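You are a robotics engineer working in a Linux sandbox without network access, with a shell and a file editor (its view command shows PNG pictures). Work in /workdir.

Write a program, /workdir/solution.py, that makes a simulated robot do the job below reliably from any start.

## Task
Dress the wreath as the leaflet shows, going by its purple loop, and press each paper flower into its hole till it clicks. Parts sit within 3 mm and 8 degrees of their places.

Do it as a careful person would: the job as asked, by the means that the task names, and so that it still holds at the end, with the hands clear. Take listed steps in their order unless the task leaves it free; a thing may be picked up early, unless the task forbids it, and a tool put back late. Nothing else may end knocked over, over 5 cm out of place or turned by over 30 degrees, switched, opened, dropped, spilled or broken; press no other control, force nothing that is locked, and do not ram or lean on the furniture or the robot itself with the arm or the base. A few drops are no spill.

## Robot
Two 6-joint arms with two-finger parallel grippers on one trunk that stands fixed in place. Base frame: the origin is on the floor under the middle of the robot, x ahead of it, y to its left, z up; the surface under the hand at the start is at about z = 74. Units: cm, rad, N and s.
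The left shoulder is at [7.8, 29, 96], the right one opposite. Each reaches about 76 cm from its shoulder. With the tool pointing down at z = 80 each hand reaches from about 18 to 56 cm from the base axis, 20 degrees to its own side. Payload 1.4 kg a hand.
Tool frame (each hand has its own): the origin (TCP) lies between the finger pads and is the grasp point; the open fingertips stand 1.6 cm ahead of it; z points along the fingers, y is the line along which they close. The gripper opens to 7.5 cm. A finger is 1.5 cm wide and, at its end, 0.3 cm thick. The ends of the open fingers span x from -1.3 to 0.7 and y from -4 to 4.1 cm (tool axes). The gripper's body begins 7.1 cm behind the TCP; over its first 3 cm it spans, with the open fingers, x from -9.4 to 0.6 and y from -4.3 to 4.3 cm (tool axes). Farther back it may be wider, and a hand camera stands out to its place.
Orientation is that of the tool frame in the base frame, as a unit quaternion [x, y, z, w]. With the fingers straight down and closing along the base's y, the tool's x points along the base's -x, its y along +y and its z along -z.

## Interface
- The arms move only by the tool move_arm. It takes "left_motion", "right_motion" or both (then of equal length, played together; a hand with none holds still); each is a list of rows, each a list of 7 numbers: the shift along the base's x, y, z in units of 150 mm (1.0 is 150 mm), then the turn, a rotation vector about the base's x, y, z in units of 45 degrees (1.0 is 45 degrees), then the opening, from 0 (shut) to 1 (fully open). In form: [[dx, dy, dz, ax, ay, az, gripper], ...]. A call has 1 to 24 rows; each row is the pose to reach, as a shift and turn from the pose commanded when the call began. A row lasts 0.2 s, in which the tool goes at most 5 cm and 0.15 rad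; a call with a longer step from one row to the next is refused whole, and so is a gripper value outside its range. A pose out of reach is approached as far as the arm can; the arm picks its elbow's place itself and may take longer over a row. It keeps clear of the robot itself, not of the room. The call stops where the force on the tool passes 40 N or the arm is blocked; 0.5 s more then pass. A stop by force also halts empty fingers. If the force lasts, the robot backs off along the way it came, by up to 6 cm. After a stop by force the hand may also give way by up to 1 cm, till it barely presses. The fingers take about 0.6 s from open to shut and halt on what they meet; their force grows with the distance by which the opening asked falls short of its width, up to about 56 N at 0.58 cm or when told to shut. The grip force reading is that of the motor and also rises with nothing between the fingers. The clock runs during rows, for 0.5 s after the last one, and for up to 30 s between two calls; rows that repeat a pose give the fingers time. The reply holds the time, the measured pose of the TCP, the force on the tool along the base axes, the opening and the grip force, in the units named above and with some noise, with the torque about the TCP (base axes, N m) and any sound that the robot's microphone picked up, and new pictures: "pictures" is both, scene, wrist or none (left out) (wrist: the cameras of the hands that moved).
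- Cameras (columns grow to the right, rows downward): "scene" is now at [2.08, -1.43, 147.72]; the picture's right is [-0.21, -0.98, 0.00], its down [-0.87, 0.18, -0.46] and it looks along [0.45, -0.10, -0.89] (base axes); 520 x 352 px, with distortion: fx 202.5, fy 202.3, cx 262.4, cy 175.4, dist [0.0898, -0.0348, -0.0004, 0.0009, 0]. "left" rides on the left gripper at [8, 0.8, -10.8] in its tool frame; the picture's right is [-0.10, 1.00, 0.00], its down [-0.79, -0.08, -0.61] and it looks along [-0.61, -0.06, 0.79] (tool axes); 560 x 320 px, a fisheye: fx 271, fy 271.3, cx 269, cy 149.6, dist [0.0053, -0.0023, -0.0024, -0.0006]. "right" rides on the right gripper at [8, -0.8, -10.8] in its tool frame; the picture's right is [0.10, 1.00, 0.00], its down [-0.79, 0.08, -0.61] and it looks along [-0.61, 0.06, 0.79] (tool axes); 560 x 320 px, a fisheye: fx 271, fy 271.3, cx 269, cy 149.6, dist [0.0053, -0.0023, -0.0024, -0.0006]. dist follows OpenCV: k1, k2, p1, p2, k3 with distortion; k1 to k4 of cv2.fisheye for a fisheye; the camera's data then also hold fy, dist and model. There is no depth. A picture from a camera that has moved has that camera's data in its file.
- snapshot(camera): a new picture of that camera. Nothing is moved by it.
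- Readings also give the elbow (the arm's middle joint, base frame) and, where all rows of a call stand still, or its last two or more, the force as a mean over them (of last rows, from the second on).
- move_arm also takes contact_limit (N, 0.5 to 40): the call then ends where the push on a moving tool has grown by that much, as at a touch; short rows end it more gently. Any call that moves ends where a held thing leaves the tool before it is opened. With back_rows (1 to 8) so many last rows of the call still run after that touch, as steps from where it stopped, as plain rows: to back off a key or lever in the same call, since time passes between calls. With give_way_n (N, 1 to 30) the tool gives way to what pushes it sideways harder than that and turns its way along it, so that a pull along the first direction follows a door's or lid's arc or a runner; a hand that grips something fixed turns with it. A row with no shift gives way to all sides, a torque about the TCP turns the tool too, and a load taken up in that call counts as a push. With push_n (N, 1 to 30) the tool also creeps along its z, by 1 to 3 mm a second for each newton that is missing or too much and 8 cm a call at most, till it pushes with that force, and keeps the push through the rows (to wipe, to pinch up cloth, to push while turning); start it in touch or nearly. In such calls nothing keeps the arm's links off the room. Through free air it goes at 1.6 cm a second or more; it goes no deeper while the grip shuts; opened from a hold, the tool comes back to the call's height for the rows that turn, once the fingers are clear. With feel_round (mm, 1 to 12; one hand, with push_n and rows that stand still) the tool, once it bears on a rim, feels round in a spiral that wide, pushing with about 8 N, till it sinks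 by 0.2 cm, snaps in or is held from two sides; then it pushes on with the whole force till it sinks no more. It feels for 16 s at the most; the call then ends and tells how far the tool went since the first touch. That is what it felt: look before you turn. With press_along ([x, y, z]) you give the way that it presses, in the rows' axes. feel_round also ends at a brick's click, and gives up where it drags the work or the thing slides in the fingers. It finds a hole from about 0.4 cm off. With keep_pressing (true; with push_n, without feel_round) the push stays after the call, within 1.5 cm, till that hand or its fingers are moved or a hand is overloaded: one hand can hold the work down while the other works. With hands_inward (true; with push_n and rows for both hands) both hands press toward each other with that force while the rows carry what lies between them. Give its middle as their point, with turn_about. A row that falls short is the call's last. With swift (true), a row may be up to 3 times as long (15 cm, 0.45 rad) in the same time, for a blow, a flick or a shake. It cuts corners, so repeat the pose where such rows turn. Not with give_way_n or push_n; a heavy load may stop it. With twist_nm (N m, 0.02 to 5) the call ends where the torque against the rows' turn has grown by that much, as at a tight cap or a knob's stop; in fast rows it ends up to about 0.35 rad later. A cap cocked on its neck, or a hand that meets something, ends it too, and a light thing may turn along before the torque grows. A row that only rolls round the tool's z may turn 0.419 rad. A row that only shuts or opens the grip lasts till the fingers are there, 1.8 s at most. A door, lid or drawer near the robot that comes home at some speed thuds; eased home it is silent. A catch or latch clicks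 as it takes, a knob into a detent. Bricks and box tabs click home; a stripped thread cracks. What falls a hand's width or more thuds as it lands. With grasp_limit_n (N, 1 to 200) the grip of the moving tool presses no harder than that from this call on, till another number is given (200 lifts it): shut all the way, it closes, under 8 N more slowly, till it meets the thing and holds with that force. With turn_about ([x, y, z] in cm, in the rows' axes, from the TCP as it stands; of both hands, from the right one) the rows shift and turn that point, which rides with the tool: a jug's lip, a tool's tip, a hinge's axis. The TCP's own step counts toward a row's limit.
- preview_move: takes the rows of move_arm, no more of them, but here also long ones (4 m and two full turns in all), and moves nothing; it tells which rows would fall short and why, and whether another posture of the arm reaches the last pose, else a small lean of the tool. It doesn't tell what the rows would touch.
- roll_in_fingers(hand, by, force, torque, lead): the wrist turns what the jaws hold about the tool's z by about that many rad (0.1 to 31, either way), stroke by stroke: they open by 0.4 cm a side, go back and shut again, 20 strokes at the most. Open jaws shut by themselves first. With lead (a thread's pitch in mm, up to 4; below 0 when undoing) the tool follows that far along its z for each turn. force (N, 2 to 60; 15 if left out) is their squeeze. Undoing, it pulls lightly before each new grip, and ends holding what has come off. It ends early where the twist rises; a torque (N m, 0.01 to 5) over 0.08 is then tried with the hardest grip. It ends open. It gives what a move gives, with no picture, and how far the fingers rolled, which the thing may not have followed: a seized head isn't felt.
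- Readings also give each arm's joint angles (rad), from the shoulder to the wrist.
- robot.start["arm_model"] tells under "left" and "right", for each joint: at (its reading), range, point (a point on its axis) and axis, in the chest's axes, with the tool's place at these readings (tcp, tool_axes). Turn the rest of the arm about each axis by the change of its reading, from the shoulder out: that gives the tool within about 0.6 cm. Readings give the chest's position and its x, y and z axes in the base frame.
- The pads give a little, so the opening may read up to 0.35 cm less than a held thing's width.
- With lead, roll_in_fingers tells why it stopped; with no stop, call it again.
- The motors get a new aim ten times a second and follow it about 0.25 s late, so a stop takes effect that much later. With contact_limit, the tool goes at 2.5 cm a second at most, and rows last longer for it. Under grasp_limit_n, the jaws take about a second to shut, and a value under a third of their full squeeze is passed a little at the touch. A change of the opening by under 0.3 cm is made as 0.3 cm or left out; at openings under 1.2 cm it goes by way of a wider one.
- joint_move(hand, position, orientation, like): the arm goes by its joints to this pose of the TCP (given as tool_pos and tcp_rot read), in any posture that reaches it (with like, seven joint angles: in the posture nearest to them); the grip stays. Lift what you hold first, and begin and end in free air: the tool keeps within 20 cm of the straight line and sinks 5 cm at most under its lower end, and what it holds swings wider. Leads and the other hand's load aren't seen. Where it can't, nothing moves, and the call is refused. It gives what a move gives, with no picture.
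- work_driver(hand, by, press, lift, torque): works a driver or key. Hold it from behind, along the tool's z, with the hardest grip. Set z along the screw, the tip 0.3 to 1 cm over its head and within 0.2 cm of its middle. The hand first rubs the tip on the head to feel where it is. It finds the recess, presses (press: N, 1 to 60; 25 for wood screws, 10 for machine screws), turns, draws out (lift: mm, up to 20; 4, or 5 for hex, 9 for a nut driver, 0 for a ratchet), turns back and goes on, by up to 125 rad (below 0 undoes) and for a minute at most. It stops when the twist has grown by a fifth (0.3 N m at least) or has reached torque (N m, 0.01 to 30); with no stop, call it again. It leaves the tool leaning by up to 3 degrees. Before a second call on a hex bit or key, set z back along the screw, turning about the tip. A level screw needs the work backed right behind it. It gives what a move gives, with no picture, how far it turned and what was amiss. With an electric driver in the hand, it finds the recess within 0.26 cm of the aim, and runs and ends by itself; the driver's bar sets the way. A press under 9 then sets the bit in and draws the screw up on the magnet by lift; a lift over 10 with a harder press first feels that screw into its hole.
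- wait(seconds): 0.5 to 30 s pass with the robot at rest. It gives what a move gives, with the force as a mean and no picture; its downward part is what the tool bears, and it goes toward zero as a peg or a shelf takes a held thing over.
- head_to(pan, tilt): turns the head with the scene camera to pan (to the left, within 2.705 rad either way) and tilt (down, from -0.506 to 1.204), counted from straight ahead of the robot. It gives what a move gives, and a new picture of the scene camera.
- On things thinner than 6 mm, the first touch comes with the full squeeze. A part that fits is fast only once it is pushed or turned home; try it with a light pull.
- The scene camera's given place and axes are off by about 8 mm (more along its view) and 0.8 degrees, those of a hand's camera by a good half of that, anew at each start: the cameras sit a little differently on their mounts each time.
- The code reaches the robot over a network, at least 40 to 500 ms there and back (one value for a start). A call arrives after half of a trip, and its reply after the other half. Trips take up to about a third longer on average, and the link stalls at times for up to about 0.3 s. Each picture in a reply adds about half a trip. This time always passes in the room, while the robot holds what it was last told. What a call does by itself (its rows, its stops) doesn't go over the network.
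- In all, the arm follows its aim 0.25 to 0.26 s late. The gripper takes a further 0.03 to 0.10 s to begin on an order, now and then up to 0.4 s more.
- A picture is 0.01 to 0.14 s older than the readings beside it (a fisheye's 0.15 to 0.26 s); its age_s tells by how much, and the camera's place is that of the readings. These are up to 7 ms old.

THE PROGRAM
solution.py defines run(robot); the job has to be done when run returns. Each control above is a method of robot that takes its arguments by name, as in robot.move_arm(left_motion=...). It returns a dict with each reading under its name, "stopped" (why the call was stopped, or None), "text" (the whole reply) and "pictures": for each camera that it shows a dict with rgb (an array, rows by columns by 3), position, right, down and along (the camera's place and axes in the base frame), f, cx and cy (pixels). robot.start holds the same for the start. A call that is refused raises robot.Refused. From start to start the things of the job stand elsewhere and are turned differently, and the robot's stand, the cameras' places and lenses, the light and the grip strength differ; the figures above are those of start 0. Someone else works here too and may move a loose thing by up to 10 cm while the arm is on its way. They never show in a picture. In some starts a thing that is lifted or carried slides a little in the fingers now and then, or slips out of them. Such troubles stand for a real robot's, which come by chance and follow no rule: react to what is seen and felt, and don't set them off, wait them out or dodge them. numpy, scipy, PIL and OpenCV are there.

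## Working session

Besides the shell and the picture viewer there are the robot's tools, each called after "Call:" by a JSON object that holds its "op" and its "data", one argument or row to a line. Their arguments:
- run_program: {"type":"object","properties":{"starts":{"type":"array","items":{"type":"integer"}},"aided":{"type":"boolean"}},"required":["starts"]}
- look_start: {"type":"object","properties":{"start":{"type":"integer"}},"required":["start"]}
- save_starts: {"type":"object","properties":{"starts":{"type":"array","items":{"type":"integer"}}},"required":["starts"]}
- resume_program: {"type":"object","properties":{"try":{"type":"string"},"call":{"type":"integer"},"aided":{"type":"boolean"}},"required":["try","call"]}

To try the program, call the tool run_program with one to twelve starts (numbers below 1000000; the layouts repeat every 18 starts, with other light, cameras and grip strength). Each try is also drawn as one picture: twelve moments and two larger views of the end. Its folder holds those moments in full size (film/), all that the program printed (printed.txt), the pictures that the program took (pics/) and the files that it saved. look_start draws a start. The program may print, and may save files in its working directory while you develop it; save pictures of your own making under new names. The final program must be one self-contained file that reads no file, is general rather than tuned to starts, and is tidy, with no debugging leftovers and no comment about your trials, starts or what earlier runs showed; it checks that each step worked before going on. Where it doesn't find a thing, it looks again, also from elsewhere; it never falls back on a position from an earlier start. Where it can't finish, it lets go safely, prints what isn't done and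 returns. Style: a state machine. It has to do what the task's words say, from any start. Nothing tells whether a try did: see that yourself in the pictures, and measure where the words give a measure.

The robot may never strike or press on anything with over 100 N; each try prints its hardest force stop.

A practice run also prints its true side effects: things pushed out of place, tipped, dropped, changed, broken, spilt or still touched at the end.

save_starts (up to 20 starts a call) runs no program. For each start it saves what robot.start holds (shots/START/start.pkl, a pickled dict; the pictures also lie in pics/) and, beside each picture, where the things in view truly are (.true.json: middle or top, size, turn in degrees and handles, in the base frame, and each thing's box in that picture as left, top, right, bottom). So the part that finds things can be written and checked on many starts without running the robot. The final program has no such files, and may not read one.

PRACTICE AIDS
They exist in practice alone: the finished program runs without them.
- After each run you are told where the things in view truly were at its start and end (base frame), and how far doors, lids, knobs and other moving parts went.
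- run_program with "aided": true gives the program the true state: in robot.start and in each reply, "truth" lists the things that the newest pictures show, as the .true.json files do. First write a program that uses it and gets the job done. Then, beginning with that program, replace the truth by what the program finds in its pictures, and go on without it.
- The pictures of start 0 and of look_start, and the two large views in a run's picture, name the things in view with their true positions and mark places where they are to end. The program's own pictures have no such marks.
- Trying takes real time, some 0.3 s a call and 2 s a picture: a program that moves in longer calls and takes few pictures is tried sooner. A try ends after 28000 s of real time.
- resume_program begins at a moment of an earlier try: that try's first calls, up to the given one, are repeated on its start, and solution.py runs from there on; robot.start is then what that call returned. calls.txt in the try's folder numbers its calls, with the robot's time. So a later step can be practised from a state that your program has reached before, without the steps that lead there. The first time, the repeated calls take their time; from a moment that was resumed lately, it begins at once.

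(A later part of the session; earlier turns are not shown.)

```bash
cd /workdir; cat src/p1*.py src/p2*.py src/p3*.py
```

```text
import functools
import itertools
import re
from collections import namedtuple
from dataclasses import dataclass

import numpy as np
import cv2
from scipy.optimize import least_squares
from scipy.spatial.transform import Rotation

SIDES = ("left", "right")
UP = np.array([0.0, 0.0, 1.0])
RANDOM = np.random.default_rng(0)

# Sizes of the work, in cm.
TABLE_Z = 74.0
RING_TOP = TABLE_Z + 1.9
RING_RADIUS = 10.8
HOLES = 15
EYELET_WIDTH = 1.3
PEG = 1.4
BOARD_TOP = TABLE_Z + 2.2
BOARD_HALF = np.array([13.5, 6.0])
BOARD_PITCH = 7.5

# Profiles are rows of height over the peg's tip and radius.
PEG_PROFILE = np.array([[0, 0.12], [0.15, 0.21], [0.35, 0.27], [1.0, 0.27]])
COLLAR_PROFILE = np.array([[PEG, 0.58], [1.7, 0.6]])
CALYX_PROFILE = np.array([[PEG, 0.45], [2.4, 0.93]])

# A kind of flower: its bloom as seen, the height and width of the bloom's widest ring, its whole height,
# and the tilts at which it lies on its peg and on its side.
Kind = namedtuple("Kind", "bloom waist width height lying sideways")
ROSE = Kind(np.array([[2.46, 1.05], [3.46, 1.75], [3.96, 1.75], [4.6, 1.1]]), 3.6, 3.8, 4.7, 1.1, 1.76)
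KINDS = {"red": ROSE, "white": ROSE,
         "pink": Kind(np.array([[2.53, 1.32], [3.03, 2.08], [3.88, 2.28], [4.9, 0.95]]), 3.5, 4.7, 5.0, 0.98, 1.9),
         "blue": Kind(np.array([[2.48, 1.49], [3.46, 2.17], [4.3, 2.04], [5.1, 1.03]]), 3.6, 4.5, 5.2, 0.98, 1.9),
         "yellow": Kind(np.array([[2.4, 0.95], [2.9, 1.65], [3.5, 1.55], [4.2, 0.7]]), 3.15, 3.8, 4.4, 1.03, 1.99)}

# Colours as their shares of red and blue, once the table's wood has been brought to WOOD.
WOOD = np.array([153.0, 125.0, 86.0])
TINTS = {"pink": (0.45, 0.33), "blue": (0.22, 0.45), "yellow": (0.50, 0.08), "red": (0.63, 0.20),
         "white": (0.335, 0.325), "purple": (0.33, 0.44), "green": (0.31, 0.21),
         "wood": (0.425, 0.235), "shade": (0.49, 0.18)}

FINGERTIPS = np.array([[0.3, -3.9, 1.65], [0.3, 3.9, 1.65]])  # in the tool frame, fully open


# ---------------------------------------------------------------- geometry

def rot(axis, angle):
    """Rotation matrices about a coordinate axis (0, 1 or 2)."""
    angle = np.asarray(angle, float)
    i, j = (axis + 1) % 3, (axis + 2) % 3
    R = np.zeros(angle.shape + (3, 3))
    R[..., axis, axis] = 1
    R[..., i, i] = R[..., j, j] = np.cos(angle)
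    R[..., j, i] = np.sin(angle)
    R[..., i, j] = -np.sin(angle)
    return R


def turn(vector):
    return Rotation.from_rotvec(vector).as_matrix()


def apply(R, v):
    return (R @ np.asarray(v, float)[..., None])[..., 0]


def norm(v):
    return np.linalg.norm(v, axis=-1)


def unit(v):
    return v / np.maximum(norm(v), 1e-9)[..., None]


def wrap(angle):
    return (angle + np.pi) % (2 * np.pi) - np.pi


def bearing(v):
    return np.arctan2(v[..., 1], v[..., 0])


def grid(*axes):
    return [a.ravel() for a in np.meshgrid(*axes, indexing="ij")]


def lifted(xy, z):
    return np.concatenate([xy, np.broadcast_to(np.asarray(z, float)[..., None], xy.shape[:-1] + (1,))], -1)


def placed(pose, xy):
    """Points of a flat thing, for poses given as x, y and yaw."""
    return pose[..., None, :2] + xy @ rot(2, -pose[..., 2])[..., :2, :2]


def circle(radii, count):
    radius, angle = grid(radii, np.arange(count) * 2 * np.pi / count)
    return np.c_[radius * np.cos(angle), radius * np.sin(angle)]


def search(cost, low, high, count=1500):
    """The cheapest parameters between two bounds, and their cost. The cost takes a row for each candidate."""
    low, high = np.array(low, float), np.array(high, float)
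    x = RANDOM.uniform(low, high, (count, len(low)))
    for spread, kept in ((0.08, 30), (0.04, 15), (0.015, 8), (0.005, 4), (0.002, 2)):
        best = x[np.argsort(cost(x))[:kept]]
        x = np.repeat(best, 40, 0)
        x = np.vstack([best, np.clip(x + spread * (high - low) * RANDOM.normal(size=x.shape), low, high)])
    costs = cost(x)
    return x[costs.argmin()], costs.min()


def stance(heading, lean):
    """Tool axes with a level closing line. The fingers lean toward the heading; the camera trails."""
    return rot(2, heading) @ rot(1, np.pi - np.asarray(lean))


def hand_parts(opening):
    """Corners of the two fingers and of the palm, in the tool frame."""
    finger = np.array([[0.8, 0, 1.7], [0.8, 0.3, 1.7], [-0.5, 0, 1.7], [-0.5, 0.3, 1.7], [0.8, 1.7, -4], [0.8, 1.9, -7],
                       [0.8, 0, -7], [-7, 0, -5.5], [-7, 1.7, -5.5]]) + [0, opening / 2, 0]
    return [finger, finger * [1, -1, 1], np.stack(grid([-9.4, 0.8], [-5.5, 0, 5.5], [-11, -6.1]), -1)]


class Chain:
    """Closed-form kinematics of one arm, for arrays of poses.

    The six angles are: heading, shoulder, elbow and wrist pitch, wrist swing, roll."""

    USED = [0, 1, 3, 4, 5, 6]

    def __init__(self, start, side):
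        model = start["arm_model"][side]
        chest, axes = np.array(start["chest position"]), np.array(start["chest axes"]).T
        point = np.array(model["point"])[self.USED] @ axes.T + chest
        axis = np.array(model["axis"])[self.USED] @ axes.T
        R = Rotation.from_matrix(axes @ np.array(model["tool_axes"]).T).as_matrix()
        wrist = point[5] + axis[5] * ((point[4] - point[5]) @ axis[5])
        self.base = np.r_[point[0, :2], point[1, 2]]
        self.offset = norm(point[1] - self.base)
        self.tool = R.T @ (axes @ np.array(model["tcp"]) + chest - wrist)
        heading = bearing(wrist - self.base)
        plane = rot(2, heading)
        links = np.diff(np.vstack([point[1:4], wrist]), axis=0) @ plane
        self.lengths = np.hypot(links[:, 0], links[:, 2])
        upper, fore, _ = np.arctan2(links[:, 0], links[:, 2])
        pitch, swing, roll = self._wrist_angles(plane.T @ R)
        at = np.array([heading, upper, fore - upper, pitch - fore, swing, roll])
        own_axes = np.array([UP] + [plane[:, 1]] * 3 + [(plane @ rot(1, pitch))[:, 0], R[:, 2]])
        self.sign = np.sign((own_axes * axis).sum(1))
        self.zero = at - self.sign * np.array(model["at"])[self.USED]
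        self.limits = np.sort(np.array(model["range"])[self.USED] * self.sign[:, None] + self.zero[:, None])
        self.limits[2, 0] = 0.15  # a straight elbow is singular

    @staticmethod
    def _wrist_angles(M):
        return (np.arctan2(M[..., 0, 2], M[..., 2, 2]) % (2 * np.pi),
                -np.arcsin(np.clip(M[..., 1, 2], -1, 1)), np.arctan2(M[..., 1, 0], M[..., 1, 1]))

    def angles(self, readings):
        return np.array(readings)[self.USED] * self.sign + self.zero

    def joints(self, a):
        """Places of the elbow, the wrist's pitch joint and the wrist's centre."""
        pitch = np.cumsum(a[..., 1:4], -1)
        r = self.offset + np.cumsum(self.lengths * np.sin(pitch), -1)
        z = np.cumsum(self.lengths * np.cos(pitch), -1)
        return self.base + np.stack([r * np.cos(a[..., :1]), r * np.sin(a[..., :1]), z], -1)

    def forward(self, a):
        R = rot(2, a[..., 0]) @ rot(1, a[..., 1:4].sum(-1)) @ rot(0, a[..., 4]) @ rot(2, a[..., 5])
        return self.joints(a)[..., 2, :] + R @ self.tool, R

    def inverse(self, p, R):
        w = p - R @ self.tool - self.base
        heading = bearing(w)
        pitch, swing, roll = self._wrist_angles(rot(2, -heading) @ R)
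        l1, l2, l3 = self.lengths
        r = norm(w[..., :2]) - self.offset - l3 * np.sin(pitch)
        z = w[..., 2] - l3 * np.cos(pitch)
        elbow = np.arccos(np.clip((r * r + z * z - l1 * l1 - l2 * l2) / (2 * l1 * l2), -1, 1))
        upper = np.arctan2(r, z) - np.arctan2(l2 * np.sin(elbow), l1 + l2 * np.cos(elbow))
        return np.stack([heading, upper, elbow, pitch - upper - elbow, swing, roll], -1)

    def room(self, a):
        """Angle left to the nearest joint limit; negative out of reach."""
        return np.minimum(a - self.limits[:, 0], self.limits[:, 1] - a).min(-1)

    def load(self, a):
        """Rough gravity torques (N m) on the joints."""
        s = np.sin(np.cumsum(a[..., 1:4], -1))
        wrist = 1.1 * s[..., 2] + 0.5 * s[..., 2] * np.cos(a[..., 4])
        elbow = wrist + 4.8 * s[..., 1]
        none = np.zeros_like(wrist)
        return np.stack([none, elbow + 8.1 * s[..., 0], elbow, wrist, none, none], -1)


# ---------------------------------------------------------------- pictures

def balance(rgb):
    """Scale the channels so that the table's wood has one colour in every picture."""
    sample = rgb[::3, ::3].reshape(-1, 3) + 0.5
    red, blue = sample[:, 0] / sample[:, 1], sample[:, 2] / sample[:, 1]
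    wood = (red > 1.08) & (red < 1.6) & (blue > 0.48) & (blue < 0.8) & (sample[:, 1] > 40)
    if wood.sum() < 200:
        return rgb.astype(np.float32)
    seen = np.array([np.median(red[wood]), 1, np.median(blue[wood])]) * np.median(sample[wood, 1])
    return (rgb * WOOD / seen).astype(np.float32)


def tints(rgb):
    """How much each pixel belongs to each named colour."""
    rgb = cv2.GaussianBlur(rgb, (0, 0), 0.6)
    total = rgb.sum(-1) + 15
    off = ((rgb[..., ::2] + 5) / total[..., None])[..., None, :] - np.array(list(TINTS.values()), np.float32)
    far = (off * off).sum(-1) + off.sum(-1) ** 2
    share = np.exp((far.min(-1, keepdims=True) - far) / 0.004)
    shares = dict(zip(TINTS, np.moveaxis(share / share.sum(-1, keepdims=True), -1, 0)))
    shares["white"] = shares["white"] * np.clip((total - 130) / 120, 0, 1)
    shares["calyx"] = shares["green"] * np.clip((290 - total) / 80, 0, 1)
    return shares


def sample(image, pixels):
    flat = pixels.reshape(-1, pixels.shape[-2], 2).astype(np.float32)
    return cv2.remap(image, flat, None, cv2.INTER_LINEAR).reshape(pixels.shape[:-1] + image.shape[2:])


class View:
    """A picture with its lens and the best known pose of its camera."""

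    def __init__(self, picture, arm=None):
        self.rgb = balance(picture["rgb"])
        self.focal = np.array([picture["f"], picture["fy"]])
        self.centre = np.array([picture["cx"], picture["cy"]])
        self.dist = np.array(picture["dist"])
        self.fisheye = picture["model"] == "fisheye"
        self.position = np.array(picture["position"], float)
        self.axes = np.array([picture["right"], picture["down"], picture["along"]], float).T
        self.arm = arm
        if arm:
            self.angles, self.heading, self.opening = arm.angles, arm.heading.copy(), arm.opening
            self.place()

    def place(self):
        self.position, self.axes = self.arm.camera(self.angles, self.heading)

    def tints(self):
        return tints(self.rgb)

    def clear(self):
        """1 where the picture shows the room, 0 where the camera's own hand may be."""
        mask = np.ones(self.rgb.shape[:2], np.float32)
        if self.arm:
            place, axes = self.arm.camera_mount()
            for part in hand_parts(self.opening):
                hull = cv2.convexHull(self.pixels((part - place) @ axes).astype(np.int32))
                cv2.fillConvexPoly(mask, hull, 0)
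        return cv2.erode(mask, np.ones((7, 7)))

    def _distort(self, xy):
        r2, k = (xy * xy).sum(-1, keepdims=True), self.dist
        if self.fisheye:
            return xy * (1 + r2 * (k[0] + r2 * (k[1] + r2 * (k[2] + r2 * k[3]))))
        return xy * (1 + r2 * (k[0] + r2 * k[1])) + 2 * xy * (xy @ k[[3, 2]])[..., None] + r2 * k[[3, 2]]

    def pixels(self, v):
        """Pixels of points given in the camera's axes."""
        if self.fisheye:
            r = np.maximum(norm(v[..., :2]), 1e-9)
            xy = v[..., :2] * (np.minimum(np.arctan2(r, v[..., 2]), 1.6) / r)[..., None]
        else:
            xy = np.clip(v[..., :2] / np.maximum(v[..., 2:], 1e-3), -1.5, 1.5)
        return self._distort(xy) * self.focal + self.centre

    def project(self, points):
        return self.pixels((points - self.position) @ self.axes)

    def rays(self, pixels):
        """Unit rays through pixels, in the base frame."""
        seen = (np.asarray(pixels, float) - self.centre) / self.focal
        xy = seen.copy()
        for _ in range(8):
            xy += seen - self._distort(xy)
        r = norm(xy)[..., None]
        v = np.concatenate([xy * np.sinc(r / np.pi), np.cos(r)] if self.fisheye else [xy, np.ones_like(r)], -1)
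        return unit(v) @ self.axes.T

    def on_level(self, pixels, z):
        d = self.rays(pixels)
        return self.position + d * (z - self.position[2]) / np.minimum(d[..., 2:], -0.02)

    def inside(self, pixels, margin=0):
        size = np.array(self.rgb.shape[1::-1])
        return ((pixels >= margin) & (pixels < size - 1 - margin)).all(-1)


def find_eyelets(view):
    """Pixels of the round brass islands in the wreath's green."""
    zoom = 3
    r, g, b = cv2.split(cv2.resize(cv2.GaussianBlur(view.rgb, (0, 0), 0.5), None, fx=zoom, fy=zoom, interpolation=cv2.INTER_CUBIC))
    green = (g - r > 0.05 * (g + r + 10)) & (g > 1.15 * b)
    count, labels, stats, centres = cv2.connectedComponentsWithStats((~green).astype(np.uint8), connectivity=4)
    found = []
    for i in range(1, count):
        x, y, w, h, area = stats[i]
        if not 60 < area < 9000 or min(w, h) < 5 or min(x, y) == 0 or x + w == r.shape[1] or y + h == r.shape[0]:
            continue
        spread = np.sqrt(np.linalg.eigvalsh(np.cov(np.nonzero(labels[y:y + h, x:x + w] == i))))
        pixel = (centres[i] - 1) / zoom
        width = 4 * spread[1] / zoom / view.focal[0] * norm(view.on_level(pixel, RING_TOP) - view.position)
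        if area > 0.95 * 4 * np.pi * spread.prod() and 0.75 < width / EYELET_WIDTH < 1.35:
            found.append(pixel)
    return np.array(found).reshape(-1, 2)


# ---------------------------------------------------------------- arms

class Arm:
    """One arm: calibrated kinematics, and motions that allow for the joints' friction."""

    SAG = np.radians([0, 0.04, 0.25, 0.4, 0, 0])  # per N m
    PLAY = np.radians([0.12, 0.03, 0, 0, 0.1, 0.09])
    # Spread of what calibration finds: joint zeros, camera shift, camera turn, elbow sag, shift of the whole arm.
    SPREAD = np.r_[0.01, 0.007, 0.012, 0.05, 0.04, 0.04, [0.5] * 3, [0.01] * 3, 0.0012, [2.0] * 3]
    STIFFNESS = np.array([80, 80, 80, 10, 10, 10.0])  # N m per rad
    FULL_OPENING = 7.5

    def __init__(self, link, side):
        self.link, self.side = link, side
        self.chain = Chain(link.state, side)
        self.sense = 1 if side == "left" else -1
        self.errors = np.zeros(len(self.SPREAD))
        self.heading = np.zeros(6)  # the way in which each joint last moved
        self.landing = np.array([0, 0, 0, 0.017, 0.013, 0])  # how far short of their command the wrist joints stop
        self.failures = []  # angles at which something went wrong
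        self.angles = self.command = self.chain.angles(self.reading("joint angles"))
        self.grip = min(1.0, self.opening / self.FULL_OPENING)
        p, R = self.chain.forward(self.angles)
        view = View(link.state["pictures"][side])
        self.mount = R.T @ (view.position - p), Rotation.from_matrix(R.T @ view.axes).as_matrix()

    def reading(self, name):
        return self.link.state[f"{self.side}_{name}"]

    @property
    def opening(self):
        return self.reading("opening")

    def update(self):
        angles = self.chain.angles(self.reading("joint angles"))
        self.heading += np.clip((angles - self.angles) / 0.003, -2, 2) * (np.abs(angles - self.angles) > 0.0015)
        self.heading, self.angles = np.clip(self.heading, -1, 1), angles

    # True poses from read angles, and back.

    def _deviation(self, a, heading, errors):
        sag = self.SAG + np.array([0, 0, errors[12], 0, 0, 0])
        return errors[:6] + sag * (self.chain.load(a) - [0, 8, 5, 0, 0, 0]) - self.PLAY * heading

    def pose(self, a=None, heading=0.0, errors=None):
        if a is None:
            a, heading = self.angles, self.heading
        errors = self.errors if errors is None else errors
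        p, R = self.chain.forward(a + self._deviation(a, heading, errors))
        return p + errors[13:], R

    def solve(self, p, R):
        a = self.chain.inverse(p - self.errors[13:], R)
        return a - self._deviation(a, 0.0, self.errors)

    def camera_mount(self, errors=None):
        errors = self.errors if errors is None else errors
        return self.mount[0] + errors[6:9], turn(errors[9:12]) @ self.mount[1]

    def camera(self, a, heading=0.0, errors=None):
        p, R = self.pose(a, heading, errors)
        place, axes = self.camera_mount(errors)
        return p + R @ place, R @ axes

    # Motions.

    def _lead(self, a, way):
        """How far the command has to be ahead of joints that move this way."""
        load = self.chain.load(a)[1]
        friction = np.array([0.006, 0.005 + 0.0022 * abs(load), 0.017, 0.015, 0.014, 0.012])
        return friction * way - [0, 0.0007 * load - 0.003, 0.004, 0, 0, 0]

    def send(self, commands, rest=0, **options):
        """Play commanded joint angles as rows. False where the robot cut the motion short."""
        rows = [self.command]
        for a in commands:
            a = np.clip(a, self.chain.limits[:, 0] + 0.01, self.chain.limits[:, 1] - 0.01)
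            p, R = self.chain.forward(np.linspace(rows[-1], a, 9))
            size = max(norm(np.diff(p, axis=0)).max() / 4.6,
                       Rotation.from_matrix(R[1:] @ R[:-1].transpose(0, 2, 1)).magnitude().max() / 0.14)
            rows.extend(np.linspace(rows[-1], a, max(1, int(np.ceil(8 * size))) + 1)[1:])
        rows = np.array(rows[1:] + rows[-1:] * rest)
        for part in np.array_split(rows, -(-len(rows) // 24)):
            p0, R0 = self.chain.forward(self.command)
            p, R = self.chain.forward(part)
            motion = np.c_[(p - p0) / 15, Rotation.from_matrix(R @ R0.T).as_rotvec() / (np.pi / 4),
                           np.full(len(p), self.grip)]
            reply = self.link.call("move_arm", **{f"{self.side}_motion": motion.tolist()}, **options)
            self.command = part[-1]
            if reply["stopped"] or "out of reach" in reply["text"]:
                self.resume()
                return False
        return True

    def resume(self):
        """Give the robot an absolute pose, so that the commanded one is known again."""
        p, R = self.chain.forward(self.angles)
        self.command = self.angles
        try:
            self.link.call("joint_move", hand=self.side, position=p.tolist(),
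                           orientation=Rotation.from_matrix(R).as_quat().tolist())
        except self.link.robot.Refused:
            pass

    def follow(self, path, rest=0, **options):
        """Lead the joints through these angles, one row each."""
        path = np.vstack([self.angles, path])
        way, commands = np.zeros(6), []
        for i in range(1, len(path)):
            ahead = path[min(i + 2, len(path) - 1)] - path[max(0, min(i - 1, len(path) - 4))]
            way = np.where(np.abs(ahead) > 0.001, np.sign(ahead), way)
            if i == 1:
                commands.append(path[0] + self._lead(path[0], way))
            commands.append(path[i] + self._lead(path[i], way))
        return self.send(commands, rest, **options)

    def go(self, a, via=(), rest=0):
        """Through joint space, at full speed but for the last bit."""
        last = a - (via[-1] if len(via) else self.angles)
        return self.follow([*via, a - last * min(0.3, 0.03 / max(np.abs(last).max(), 1e-6)), a], rest)

    def line(self, p, R=None, step=1.0, rest=0, **options):
        """Move the tool along a straight line, by this much a row."""
        p0, R0 = self.pose(self.angles)
        R = R0 if R is None else R
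        swing = Rotation.from_matrix(R @ R0.T).as_rotvec()
        t = np.linspace(0, 1, 2 + int(max(norm(p - p0), 20 * norm(swing)) / step))[1:, None]
        path = self.solve(p0 + t * (p - p0), turn(t * swing) @ R0)
        return self.chain.room(path).min() > -0.05 and self.follow(path, rest, **options)

    def jacobian(self, point):
        """How a point of the tool moves with each joint, in cm per rad."""
        p, R = self.pose()
        moved = self.pose(self.angles + 1e-4 * np.eye(6), self.heading)
        return (moved[0] + moved[1] @ point - p - R @ point).T / 1e-4

    def land(self, change, tolerance, tries=7):
        """Turn the two wrist joints exactly. They stick, so each try backs off and comes in anew."""
        goal = self.angles + change - self.PLAY * (self.heading - 1)
        bias = self.landing
        for _ in range(tries):
            off = np.abs(goal - self.angles) > tolerance
            off[[0, 1, 2, 5]] = False
            if not off.any():
                break
            rest = self.angles + self._lead(self.angles, 0)
            aim = np.where(off, goal + bias, rest)
            self.send([aim - 0.05 * off, aim - 0.05 * off, aim - 0.02 * off, aim - 0.008 * off, aim], rest=1)
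            bias += 0.4 * off * np.clip(goal - self.angles, -0.008, 0.008)
        return goal - self.angles

    def dip(self, angle):
        """Turn the shoulder alone."""
        way = np.eye(6)[1]
        return self.send(self.angles + self._lead(self.angles, way) + np.outer(np.linspace(0, angle, 5), way), rest=2)

    def press(self, point, forces, rest=0):
        """Command the joints so far ahead that a point of the tool, which cannot move, pushes with these forces."""
        J = self.jacobian(point) / 100
        return self.send([self.angles + force @ J / self.STIFFNESS for force in forces], rest)

    def set_grip(self, opening, rest=3, **options):
        self.grip = float(np.clip(opening / self.FULL_OPENING, 0, 1))
        return self.send([self.command], rest, **options)

    def look(self):
        return View(self.link.call("snapshot", camera=self.side)["pictures"][self.side], self)


class Link:
    """The robot's controls, with its latest readings and what it has heard."""

    def __init__(self, robot):
        self.robot, self.state = robot, robot.start
        self.clicks = 0
        self.arms = {side: Arm(self, side) for side in SIDES}

    def call(self, control, **arguments):
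        reply = getattr(self.robot, control)(**arguments)
        if "clock" in reply:
            self.state = reply
            self.clicks += bool(re.search(r"heard:.*(snap|click)", reply["text"]))
            for arm in self.arms.values():
                arm.update()
        return reply
```

```bash
cd /workdir; cat src/p4*.py src/p5*.py src/p6*.py
```

```text
# ---------------------------------------------------------------- wreath and calibration

PITCH = 2 * np.pi / HOLES


def hole_places(ring):
    """The holes, clockwise from the loop, of a ring given as x, y and the loop's bearing."""
    a = ring[2] - PITCH * (np.arange(HOLES) + 0.5)
    return np.c_[ring[0] + RING_RADIUS * np.cos(a), ring[1] + RING_RADIUS * np.sin(a), np.full(HOLES, RING_TOP)]


def number_eyelets(view, loop):
    """Pixels and numbers of the eyelets in a view of most of the ring, wherever that lies."""
    pixels = find_eyelets(view)
    if len(pixels) < 7:
        return None
    P = view.on_level(pixels, RING_TOP)[:, :2]
    trios = P[np.array(list(itertools.combinations(range(len(P)), 3)))]
    chords = trios[:, 1:] - trios[:, :1]
    centres = trios[:, 0] + apply(np.linalg.pinv(chords), (chords ** 2).sum(-1) / 2)
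    radii = norm(centres - trios[:, 0])
    misses = np.abs(norm(P - centres[:, None]) - radii[:, None])
    best = np.argmin(np.minimum(misses, 0.7).sum(1) + 99 * (np.abs(radii / RING_RADIUS - 1) > 0.2))
    near = misses[best] < 0.9
    pixels, steps = pixels[near], (loop - bearing(P[near] - centres[best])) / PITCH - 0.5
    phase = np.angle(np.exp(2j * np.pi * steps).sum()) / (2 * np.pi)
    numbers = np.round(steps - phase).astype(int) % HOLES
    ring = np.r_[centres[best], loop - phase * PITCH]
    while len(numbers) >= 7:
        holes = hole_places(ring)[numbers] - view.position
        fit = least_squares(lambda x: (view.pixels((holes - x[:3]) @ turn(x[3:]) @ view.axes) - pixels).ravel(),
                            np.zeros(6), loss="soft_l1", f_scale=0.5)
        errors = norm(fit.fun.reshape(-1, 2))
        if errors.max() < 0.8:
            return pixels, numbers, ring
        pixels, numbers = np.delete(pixels, errors.argmax(), 0), np.delete(numbers, errors.argmax())
    return None


def find_fingertips(views):
    """Pixels of the two open fingertips: what stays grey while the background changes."""
    arm, view, zoom = views[0].arm, views[0], 4
    place, axes = arm.mount
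    stack = np.array([v.rgb for v in views], np.float32)
    warmth = np.median((stack.max(-1) - stack[..., 2]) / (stack.max(-1) + 10), 0)
    tips = []
    for tip in FINGERTIPS:
        guess = view.pixels((tip - place) @ axes)
        back = unit(view.pixels((tip - [0, 0, 1.5] - place) @ axes) - guess)
        x, y = (guess - 36).astype(int)
        crop = cv2.resize(warmth[y:y + 90, x:x + 72], None, fx=zoom, fy=zoom, interpolation=cv2.INTER_CUBIC)
        _, labels, stats, _ = cv2.connectedComponentsWithStats((crop < np.percentile(crop, [5, 60]).mean()).astype(np.uint8))
        finger = (np.argwhere(labels == 1 + stats[1:, 4].argmax())[:, ::-1] - 1.5) / zoom + [x, y]
        depth = finger @ back
        end = np.sort(depth)[8]
        middle = finger[depth < end + 4].mean(0)
        tips.append(middle + back * (end - middle @ back))
    return np.array(tips)


def fit_arm(arm, sights, tips=None):
    """Fit an arm's errors to sights of the ring: (view, pixels, numbers, ring as first seen).

    The ring may have been moved once between two of them. Gives its last pose and the misfit in pixels."""
    count = len(arm.SPREAD)
    usual = arm.chain.inverse(np.array([32.0, 20.0 * arm.sense, 92.0]), stance(0.0, 0.0))

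    def misses(x, moved_at):
        errors, out = x[:count] * arm.SPREAD, []
        for i, (view, pixels, numbers, _) in enumerate(sights):
            position, axes = arm.camera(view.angles, view.heading, errors)
            ring = x[count:count + 3] + (x[count + 3:] if i < moved_at else 0)
            miss = view.pixels((hole_places(ring)[numbers] - position) @ axes) - pixels
            out.append((miss - 0.8 * miss.mean(0)).ravel() / 0.3)
        if tips is not None:
            place, axes = arm.camera_mount(errors)
            out.append((sights[0][0].pixels((FINGERTIPS - place) @ axes) - tips).ravel() / 1.5)
        out.append((arm.pose(usual, 0.0, errors)[0] - arm.chain.forward(usual)[0]) / 0.6)  # the readings' own claim
        return np.concatenate(out + [x[:count], x[count + 3:] * [0.1, 0.1, 10]])

    def fit(moved_at):
        start = np.r_[arm.errors / arm.SPREAD, sights[-1][3], 0, 0, 0]
        return least_squares(misses, start, args=(moved_at,), max_nfev=15)

    best = fit(0)
    if np.mean(best.fun ** 2) > 1.5:
        best = min([best] + [fit(i) for i in range(1, len(sights))], key=lambda f: f.cost + 30 * f.x[-3:].any())
    arm.errors = best.x[:count] * arm.SPREAD
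    return best.x[count:count + 3], np.sqrt(np.mean(best.fun ** 2))


# ---------------------------------------------------------------- flowers

def direction(tilt, azimuth):
    return np.stack([np.sin(tilt) * np.cos(azimuth), np.sin(tilt) * np.sin(azimuth), np.cos(tilt)], -1)


def lathe(profile, tip, axis, count=16):
    """Points on the circles of a profile, for one pose or an array of them."""
    side = unit(np.cross(axis, [0.8, 0.6, 0.1]))[..., None, :]
    height, angle = grid(np.arange(len(profile)), np.arange(count) * 2 * np.pi / count)
    spokes = np.cos(angle)[:, None] * side + np.sin(angle)[:, None] * np.cross(axis[..., None, :], side)
    return tip[..., None, :] + profile[height, :1] * axis[..., None, :] + profile[height, 1:] * spokes


class Glimpse:
    """The part of a view that shows one flower."""

    SPOTS = np.stack(grid(*[np.linspace(-3.2, 3.2, 33)] * 2), -1)  # cm, across the line of sight
    NORMALS = rot(2, np.arange(32) * np.pi / 16)[:, :2, 0].T

    def __init__(self, view, colour, guess, reaches=(3.2, 2.8, 2.6, 2.6, 2.6)):
        self.kind, self.eye = KINDS[colour], view.position
        self.range = norm(guess - self.eye)
        tint = view.tints[colour] * view.clear
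        for reach in reaches:
            self.ray = unit(guess - self.eye)
            self.across = np.linalg.svd(self.ray[None])[2][1:]
            pixels = view.project(guess + self.SPOTS @ self.across)
            bloom = sample(tint, pixels) ** 3 * (norm(self.SPOTS) < reach)
            guess = guess + bloom @ self.SPOTS @ self.across / (bloom.sum() + 0.1)
        self.clear = sample(view.clear, pixels)
        self.seen = np.array([sample(view.tints[name], pixels) for name in (colour, "calyx")]) * self.clear
        self.good = 30 < bloom.sum() < 500 and self.clear[norm(self.SPOTS) < 2].mean() > 0.8

    def cover(self, points):
        """The silhouette of the points' convex hull."""
        flat = self.range * ((points - self.eye) @ self.across.T) / ((points - self.eye) @ self.ray)[..., None]
        outside = (self.SPOTS @ self.NORMALS - (flat @ self.NORMALS).max(-2, keepdims=True)).max(-1)
        return 0.5 - 0.5 * np.tanh(outside / 0.2)

    def draw(self, waist, axis):
        """Where bloom and calyx would show, for flowers in these poses."""
        tip = waist - self.kind.waist * axis
        bloom, calyx = (self.cover(lathe(profile, tip, axis)) for profile in (self.kind.bloom, CALYX_PROFILE))
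        below = 0.5 + 0.5 * np.tanh(axis @ self.ray / 0.1)[..., None]
        return np.stack([bloom * (1 - calyx * below), calyx * (1 - bloom * (1 - below))], -2) * self.clear


def fit_flower(glimpses, guess):
    """Middle of the widest ring and axis that explain the glimpses best, and how much of the drawing is seen."""
    across = [g.across.T @ g.across for g in glimpses]
    waist = np.linalg.solve(sum(across) + 0.003 * np.eye(3), sum(A @ g.eye for A, g in zip(across, glimpses)) + 0.003 * guess)
    shifts = np.array([A @ (g.eye - waist) for A, g in zip(across, glimpses)])  # each view may be a little off
    count = np.arange(150)
    axes = direction(np.arccos(1 - count / 74.5), 2.4 * count)
    costs = sum(((g.draw(waist + shift, axes) - g.seen) ** 2).sum((1, 2)) for g, shift in zip(glimpses, shifts))

    def misses(x):
        out = [(x[:3] - guess) / 3, [10 * (norm(x[3:6]) - 1)]]
        for g, shift in zip(glimpses, x[6:].reshape(-1, 3)):
            out += [(g.draw(x[:3] + shift, unit(x[3:6])) - g.seen).ravel(), g.across @ shift / 0.15, [g.ray @ shift]]
        return np.concatenate(out)

    first = axes[costs.argmin()]
    second = axes[np.argmin(costs + 1e6 * (axes @ first > 0.8))]
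    fits = [least_squares(misses, np.r_[waist, axis, shifts.ravel()], max_nfev=12, ftol=1e-3) for axis in (first, second)]
    x = min(fits, key=lambda fit: fit.cost).x
    waist, axis, shifts = x[:3], unit(x[3:6]), x[6:].reshape(-1, 3)
    drawn = np.array([g.draw(waist + shift, axis) for g, shift in zip(glimpses, shifts)])
    return waist, axis, shifts, (drawn * [g.seen for g in glimpses]).sum() / (drawn ** 2).sum()


def outline(pixels, spacing=1.0):
    """Evenly spaced points round a convex hull, with their outward normals."""
    hull = cv2.convexHull(pixels.astype(np.float32))[:, 0]
    hull = np.vstack([hull, hull[:1]])
    run = np.r_[0, np.cumsum(norm(np.diff(hull, axis=0)))]
    at = np.arange(0, run[-1], spacing)
    points = np.c_[np.interp(at, run, hull[:, 0]), np.interp(at, run, hull[:, 1])]
    along = unit(np.roll(points, -1, 0) - np.roll(points, 1, 0))
    return points, along[:, ::-1] * [1, -1]


def locate_peg(view, tip, axis, reach=8):
    """Pixel of a peg's tip near where it is expected, from the edges of collar and peg, and their strength."""
    r, g, b = cv2.split(cv2.GaussianBlur(view.rgb, (0, 0), 0.6))
    image = np.dstack([np.sqrt(r + g + b) / 5, 10 * (g - r) / (g + r + 20)])
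    end, base = view.project(np.array([tip, tip + PEG * axis]))
    up = unit(base - end)

    def edges(profile):
        points, normals = outline(view.project(lathe(profile, tip, axis)))
        lower = normals @ up < 0.3
        return points[lower], normals[lower]

    def steps(points, normals):
        return sample(image, points + normals) - sample(image, points - normals)

    points, normals = edges(COLLAR_PROFILE)
    shifts = np.stack(grid(*[np.arange(-reach, reach + 0.1, 0.5)] * 2), -1)
    shift = shifts[np.argmax(np.tanh(steps(points + shifts[:, None], normals)[..., 0]).mean(1))]
    points, normals = edges(PEG_PROFILE)
    share = np.clip((base - points) @ up / norm(base - end), 0, 1)[:, None]
    across, swing, along = grid(np.arange(-1.5, 1.6, 0.5), np.arange(-3, 3.1, 0.25), np.arange(-3, 3.1, 0.25))
    side = up[::-1] * [1, -1]
    moved = points + shift + (across[:, None, None] + swing[:, None, None] * share) * side + along[:, None, None] * share * up
    strength = np.tanh(norm(steps(moved, normals))).mean(1)
    best = np.argmax(strength - 0.01 * across ** 2 - 0.002 * (swing ** 2 + along ** 2))
    return end + shift + (across[best] + swing[best]) * side + along[best] * up, strength[best]


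# ---------------------------------------------------------------- the table, as seen from above

STEP = 0.25
PLAN = np.stack(np.meshgrid(np.arange(10, 100, STEP), np.arange(-90, 90, STEP), indexing="ij"), -1)


def from_above(view, image, z):
    """An image of the view, laid flat at this height."""
    return sample(image, view.project(lifted(PLAN, z)))


def on_plan(image, xy):
    return sample(image, (xy - PLAN[0, 0])[..., ::-1] / STEP)


def blur(image, cm):
    return cv2.GaussianBlur(image, (0, 0), cm / STEP)


def disc(cm):
    return cv2.getStructuringElement(cv2.MORPH_ELLIPSE, (int(cm / STEP) | 1,) * 2)


def opened(mask, cm):
    """What is left of a mask without its parts narrower than this."""
    return cv2.morphologyEx(mask.astype(np.uint8), cv2.MORPH_OPEN, disc(cm))


def patches(mask):
    """The connected parts of a mask, largest first."""
    _, labels, stats, _ = cv2.connectedComponentsWithStats(mask.astype(np.uint8))
    return (labels == 1 + i for i in np.argsort(-stats[1:, 4]))


def peaks(image, level, reach):
    """Indices of an image's local maxima over a level, highest first."""
    found = np.argwhere((image > level) & (image >= cv2.dilate(image, disc(2 * reach))))
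    return found[np.argsort(-image[tuple(found.T)])]


def find_ring(view, last=None):
    """The wreath's x, y and the bearing of its loop."""
    wood = view.tints["wood"] + view.tints["shade"]
    cover = blur(from_above(view, 1 - wood + view.tints["green"], RING_TOP), 0.5)
    band, bare = circle([8.5, 10.8, 13], 24), circle([3, 6, 17.5], 24)
    centre, cost = search(lambda x: (on_plan(cover, x[:, None] + bare) - on_plan(cover, x[:, None] + band)).mean(1),
                          [20, -50], [75, 50])
    radius = norm(PLAN - centre)
    purple = blur(from_above(view, view.tints["purple"], RING_TOP - 0.7), 1.0) * (np.abs(radius - 16.5) < 3)
    if cost > -0.5 or (purple.max() < 0.1 and last is None):
        return None
    if purple.max() < 0.1:
        return np.r_[centre, last[2]]
    near = norm(PLAN - PLAN[tuple(peaks(purple, 0, 1)[0])]) < 4
    return np.r_[centre, bearing(purple[near] @ (PLAN[near] - centre))]


def read_leaflet(view, ring):
    """The colours that the leaflet shows, clockwise from its loop, or None."""
    up, y = np.meshgrid(np.arange(42, -6, -STEP), np.arange(60, -60, -STEP), indexing="ij")
    pixels = view.project(np.dstack([ring[0] + 25 + 0.35 * up, ring[1] + y, TABLE_Z + 0.94 * up]))
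    r, g, b = cv2.split(blur(sample(view.rgb, pixels), 0.25) + 1)
    shares = {colour: blur(sample(view.tints[colour], pixels), 0.5) for colour in KINDS}
    leaves = cv2.morphologyEx(((g > r) & (g > 1.2 * b)).astype(np.uint8), cv2.MORPH_CLOSE, disc(4))
    for patch in itertools.islice(patches(leaves), 3):
        inside = cv2.fillConvexPoly(np.zeros(up.shape, np.float32), cv2.convexHull(np.argwhere(patch.T)), 1)
        discs = [spot[::-1] for colour in KINDS if colour != "white"
                 for spot in peaks(blur(shares[colour] * inside, 0.5), 0.3, 1.2)]
        if len(discs) < 8:
            continue
        centre, size, angle = cv2.fitEllipse(np.array(discs, np.float32))
        frame = rot(2, np.radians(angle))[:2, :2]
        shape = frame @ np.diag(size) @ frame.T / 2
        around = circle([1.3, 1.45, 1.6], 120)
        purple = sample(blur(np.minimum(r, b) / g, 0.8), centre + around @ shape).reshape(3, -1).sum(0)
        loop = bearing(around[purple.argmax()])
        steps = (bearing((discs - np.array(centre)) @ np.linalg.inv(shape)) - loop) / PITCH - 0.5
        phase = np.exp(2j * np.pi * steps).mean()
        angles = loop + PITCH * (np.arange(HOLES) + 0.5 + np.angle(phase) / (2 * np.pi))
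        spots = centre + np.c_[np.cos(angles), np.sin(angles)] @ shape
        read = np.array([sample(share, spots) for share in shares.values()])
        if phase.real > 0.4 and read.max(0).min() > 0.4:
            return [list(KINDS)[i] for i in read.argmax(0)]
    return None


def find_furnishings(view, ring):
    """Masks of the table's top and of the tall things at its back, and boxes round these.

    A box is x, y, yaw, half length, half width and top."""
    wood = from_above(view, (view.tints["wood"] + view.tints["shade"]) * (view.rgb.sum(-1) > 130), TABLE_Z) > 0.8
    wreath = norm(PLAN - ring[:2]) < 18
    top = next(patch for patch in patches(opened(wood | wreath, 3)) if patch[wreath].any())
    table = cv2.fillConvexPoly(np.zeros(top.shape, np.uint8), cv2.convexHull(np.argwhere(top.T)), 1)
    things = cv2.morphologyEx((~wood & ~wreath).astype(np.uint8), cv2.MORPH_CLOSE, disc(1.5)) * table
    tall, boxes = np.zeros_like(table), []
    for width, height in ((15, 34), (5.3, 10)):
        for patch in patches(opened(things > tall, width)):
            if PLAN[patch][:, 0].max() > ring[0] + 35:
                centre, size, angle = cv2.minAreaRect(PLAN[patch].astype(np.float32))
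                boxes.append([*centre, np.radians(angle), size[0] / 2, size[1] / 2, TABLE_Z + height])
                tall |= cv2.dilate(patch.astype(np.uint8), disc(width / 2)) & things
    return table, tall, np.array(boxes).reshape(-1, 6)


BOARD_HOLES = BOARD_PITCH * np.stack(grid([-1.5, -0.5, 0.5, 1.5], [-0.5, 0.5]), -1)


def board_marks(view):
    """Two maps at the boards' height: the redder wood that they are made of, and dark dots."""
    r, g, b = cv2.split(blur(from_above(view, view.rgb, BOARD_TOP), 0.2) + 5)
    wood = from_above(view, (view.tints["wood"] + view.tints["shade"]) * view.clear, BOARD_TOP) > 0.9
    wood = cv2.erode(wood.astype(np.float32), disc(1))
    red = np.log(r / g) - 0.45 * np.log(g / b)
    red = np.clip((red - blur(red * wood, 8) / (blur(wood, 8) + 1e-3)) / 0.05, -1, 1) * wood
    light = np.log(r + g + b)
    around = np.min([np.roll(light, shift, (0, 1)) for shift in circle([0.8 / STEP], 8).round().astype(int)], 0)
    return blur(red, 0.3), blur(np.clip((around - light) / 0.15, 0, 1) * (blur(wood, 1) > 0.5), 0.25)


def sharpen_board(dots, board):
    """A board's pose, drawn to the holes that show."""
    def cost(x):
        return 0.01 * norm((x - board) * [1, 1, 30]) ** 2 - on_plan(dots, placed(x, BOARD_HOLES)).sum(1)

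    return search(cost, board - [2, 2, 0.1], board + [2, 2, 0.1], 3000)[0]


def find_boards(view, table):
    red, dots = board_marks(view)
    near_dots, boards = blur(cv2.dilate(dots, disc(1.5)), 0.5), []
    inner = np.stack(grid(np.linspace(-12.5, 12.5, 9), [-5, 0, 5]), -1)
    outer = np.vstack([np.stack(grid(np.linspace(-12, 12, 9), [-7, 7]), -1), np.stack(grid([-15.5, 15], [-4, 0, 4]), -1)])

    def cost(x):
        taken = sum(9 * (norm(x[:, :2] - board[:2]) < 24) for board in boards)
        return taken + sum(weight * on_plan(image, placed(x, points)).mean(1) for weight, image, points in
                           ((1, red, outer), (-1, red * table, inner), (-3, near_dots * table, BOARD_HOLES)))

    for _ in range(2):
        board, value = search(cost, [20, -60, -1.6], [70, 60, 1.6], 30000)
        if value < -0.6:
            boards.append(sharpen_board(dots, board))
    return boards


def find_blooms(view, allowed):
    """Strength, colour and place of every spot that looks like a bloom."""
    z, found = TABLE_Z + 2.8, []
    for colour in KINDS:
        tint = from_above(view, view.tints[colour] * view.clear, z)
        spot = blur(tint, 1.0) - (2.0 if colour == "white" else 0.6) * blur(tint, 3.0)
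        found += [(spot[i, j], colour, lifted(PLAN[i, j], z)) for i, j in peaks(spot, 0.15, 2.2) if allowed[i, j]]
    return sorted(found, key=lambda bloom: -bloom[0])
```

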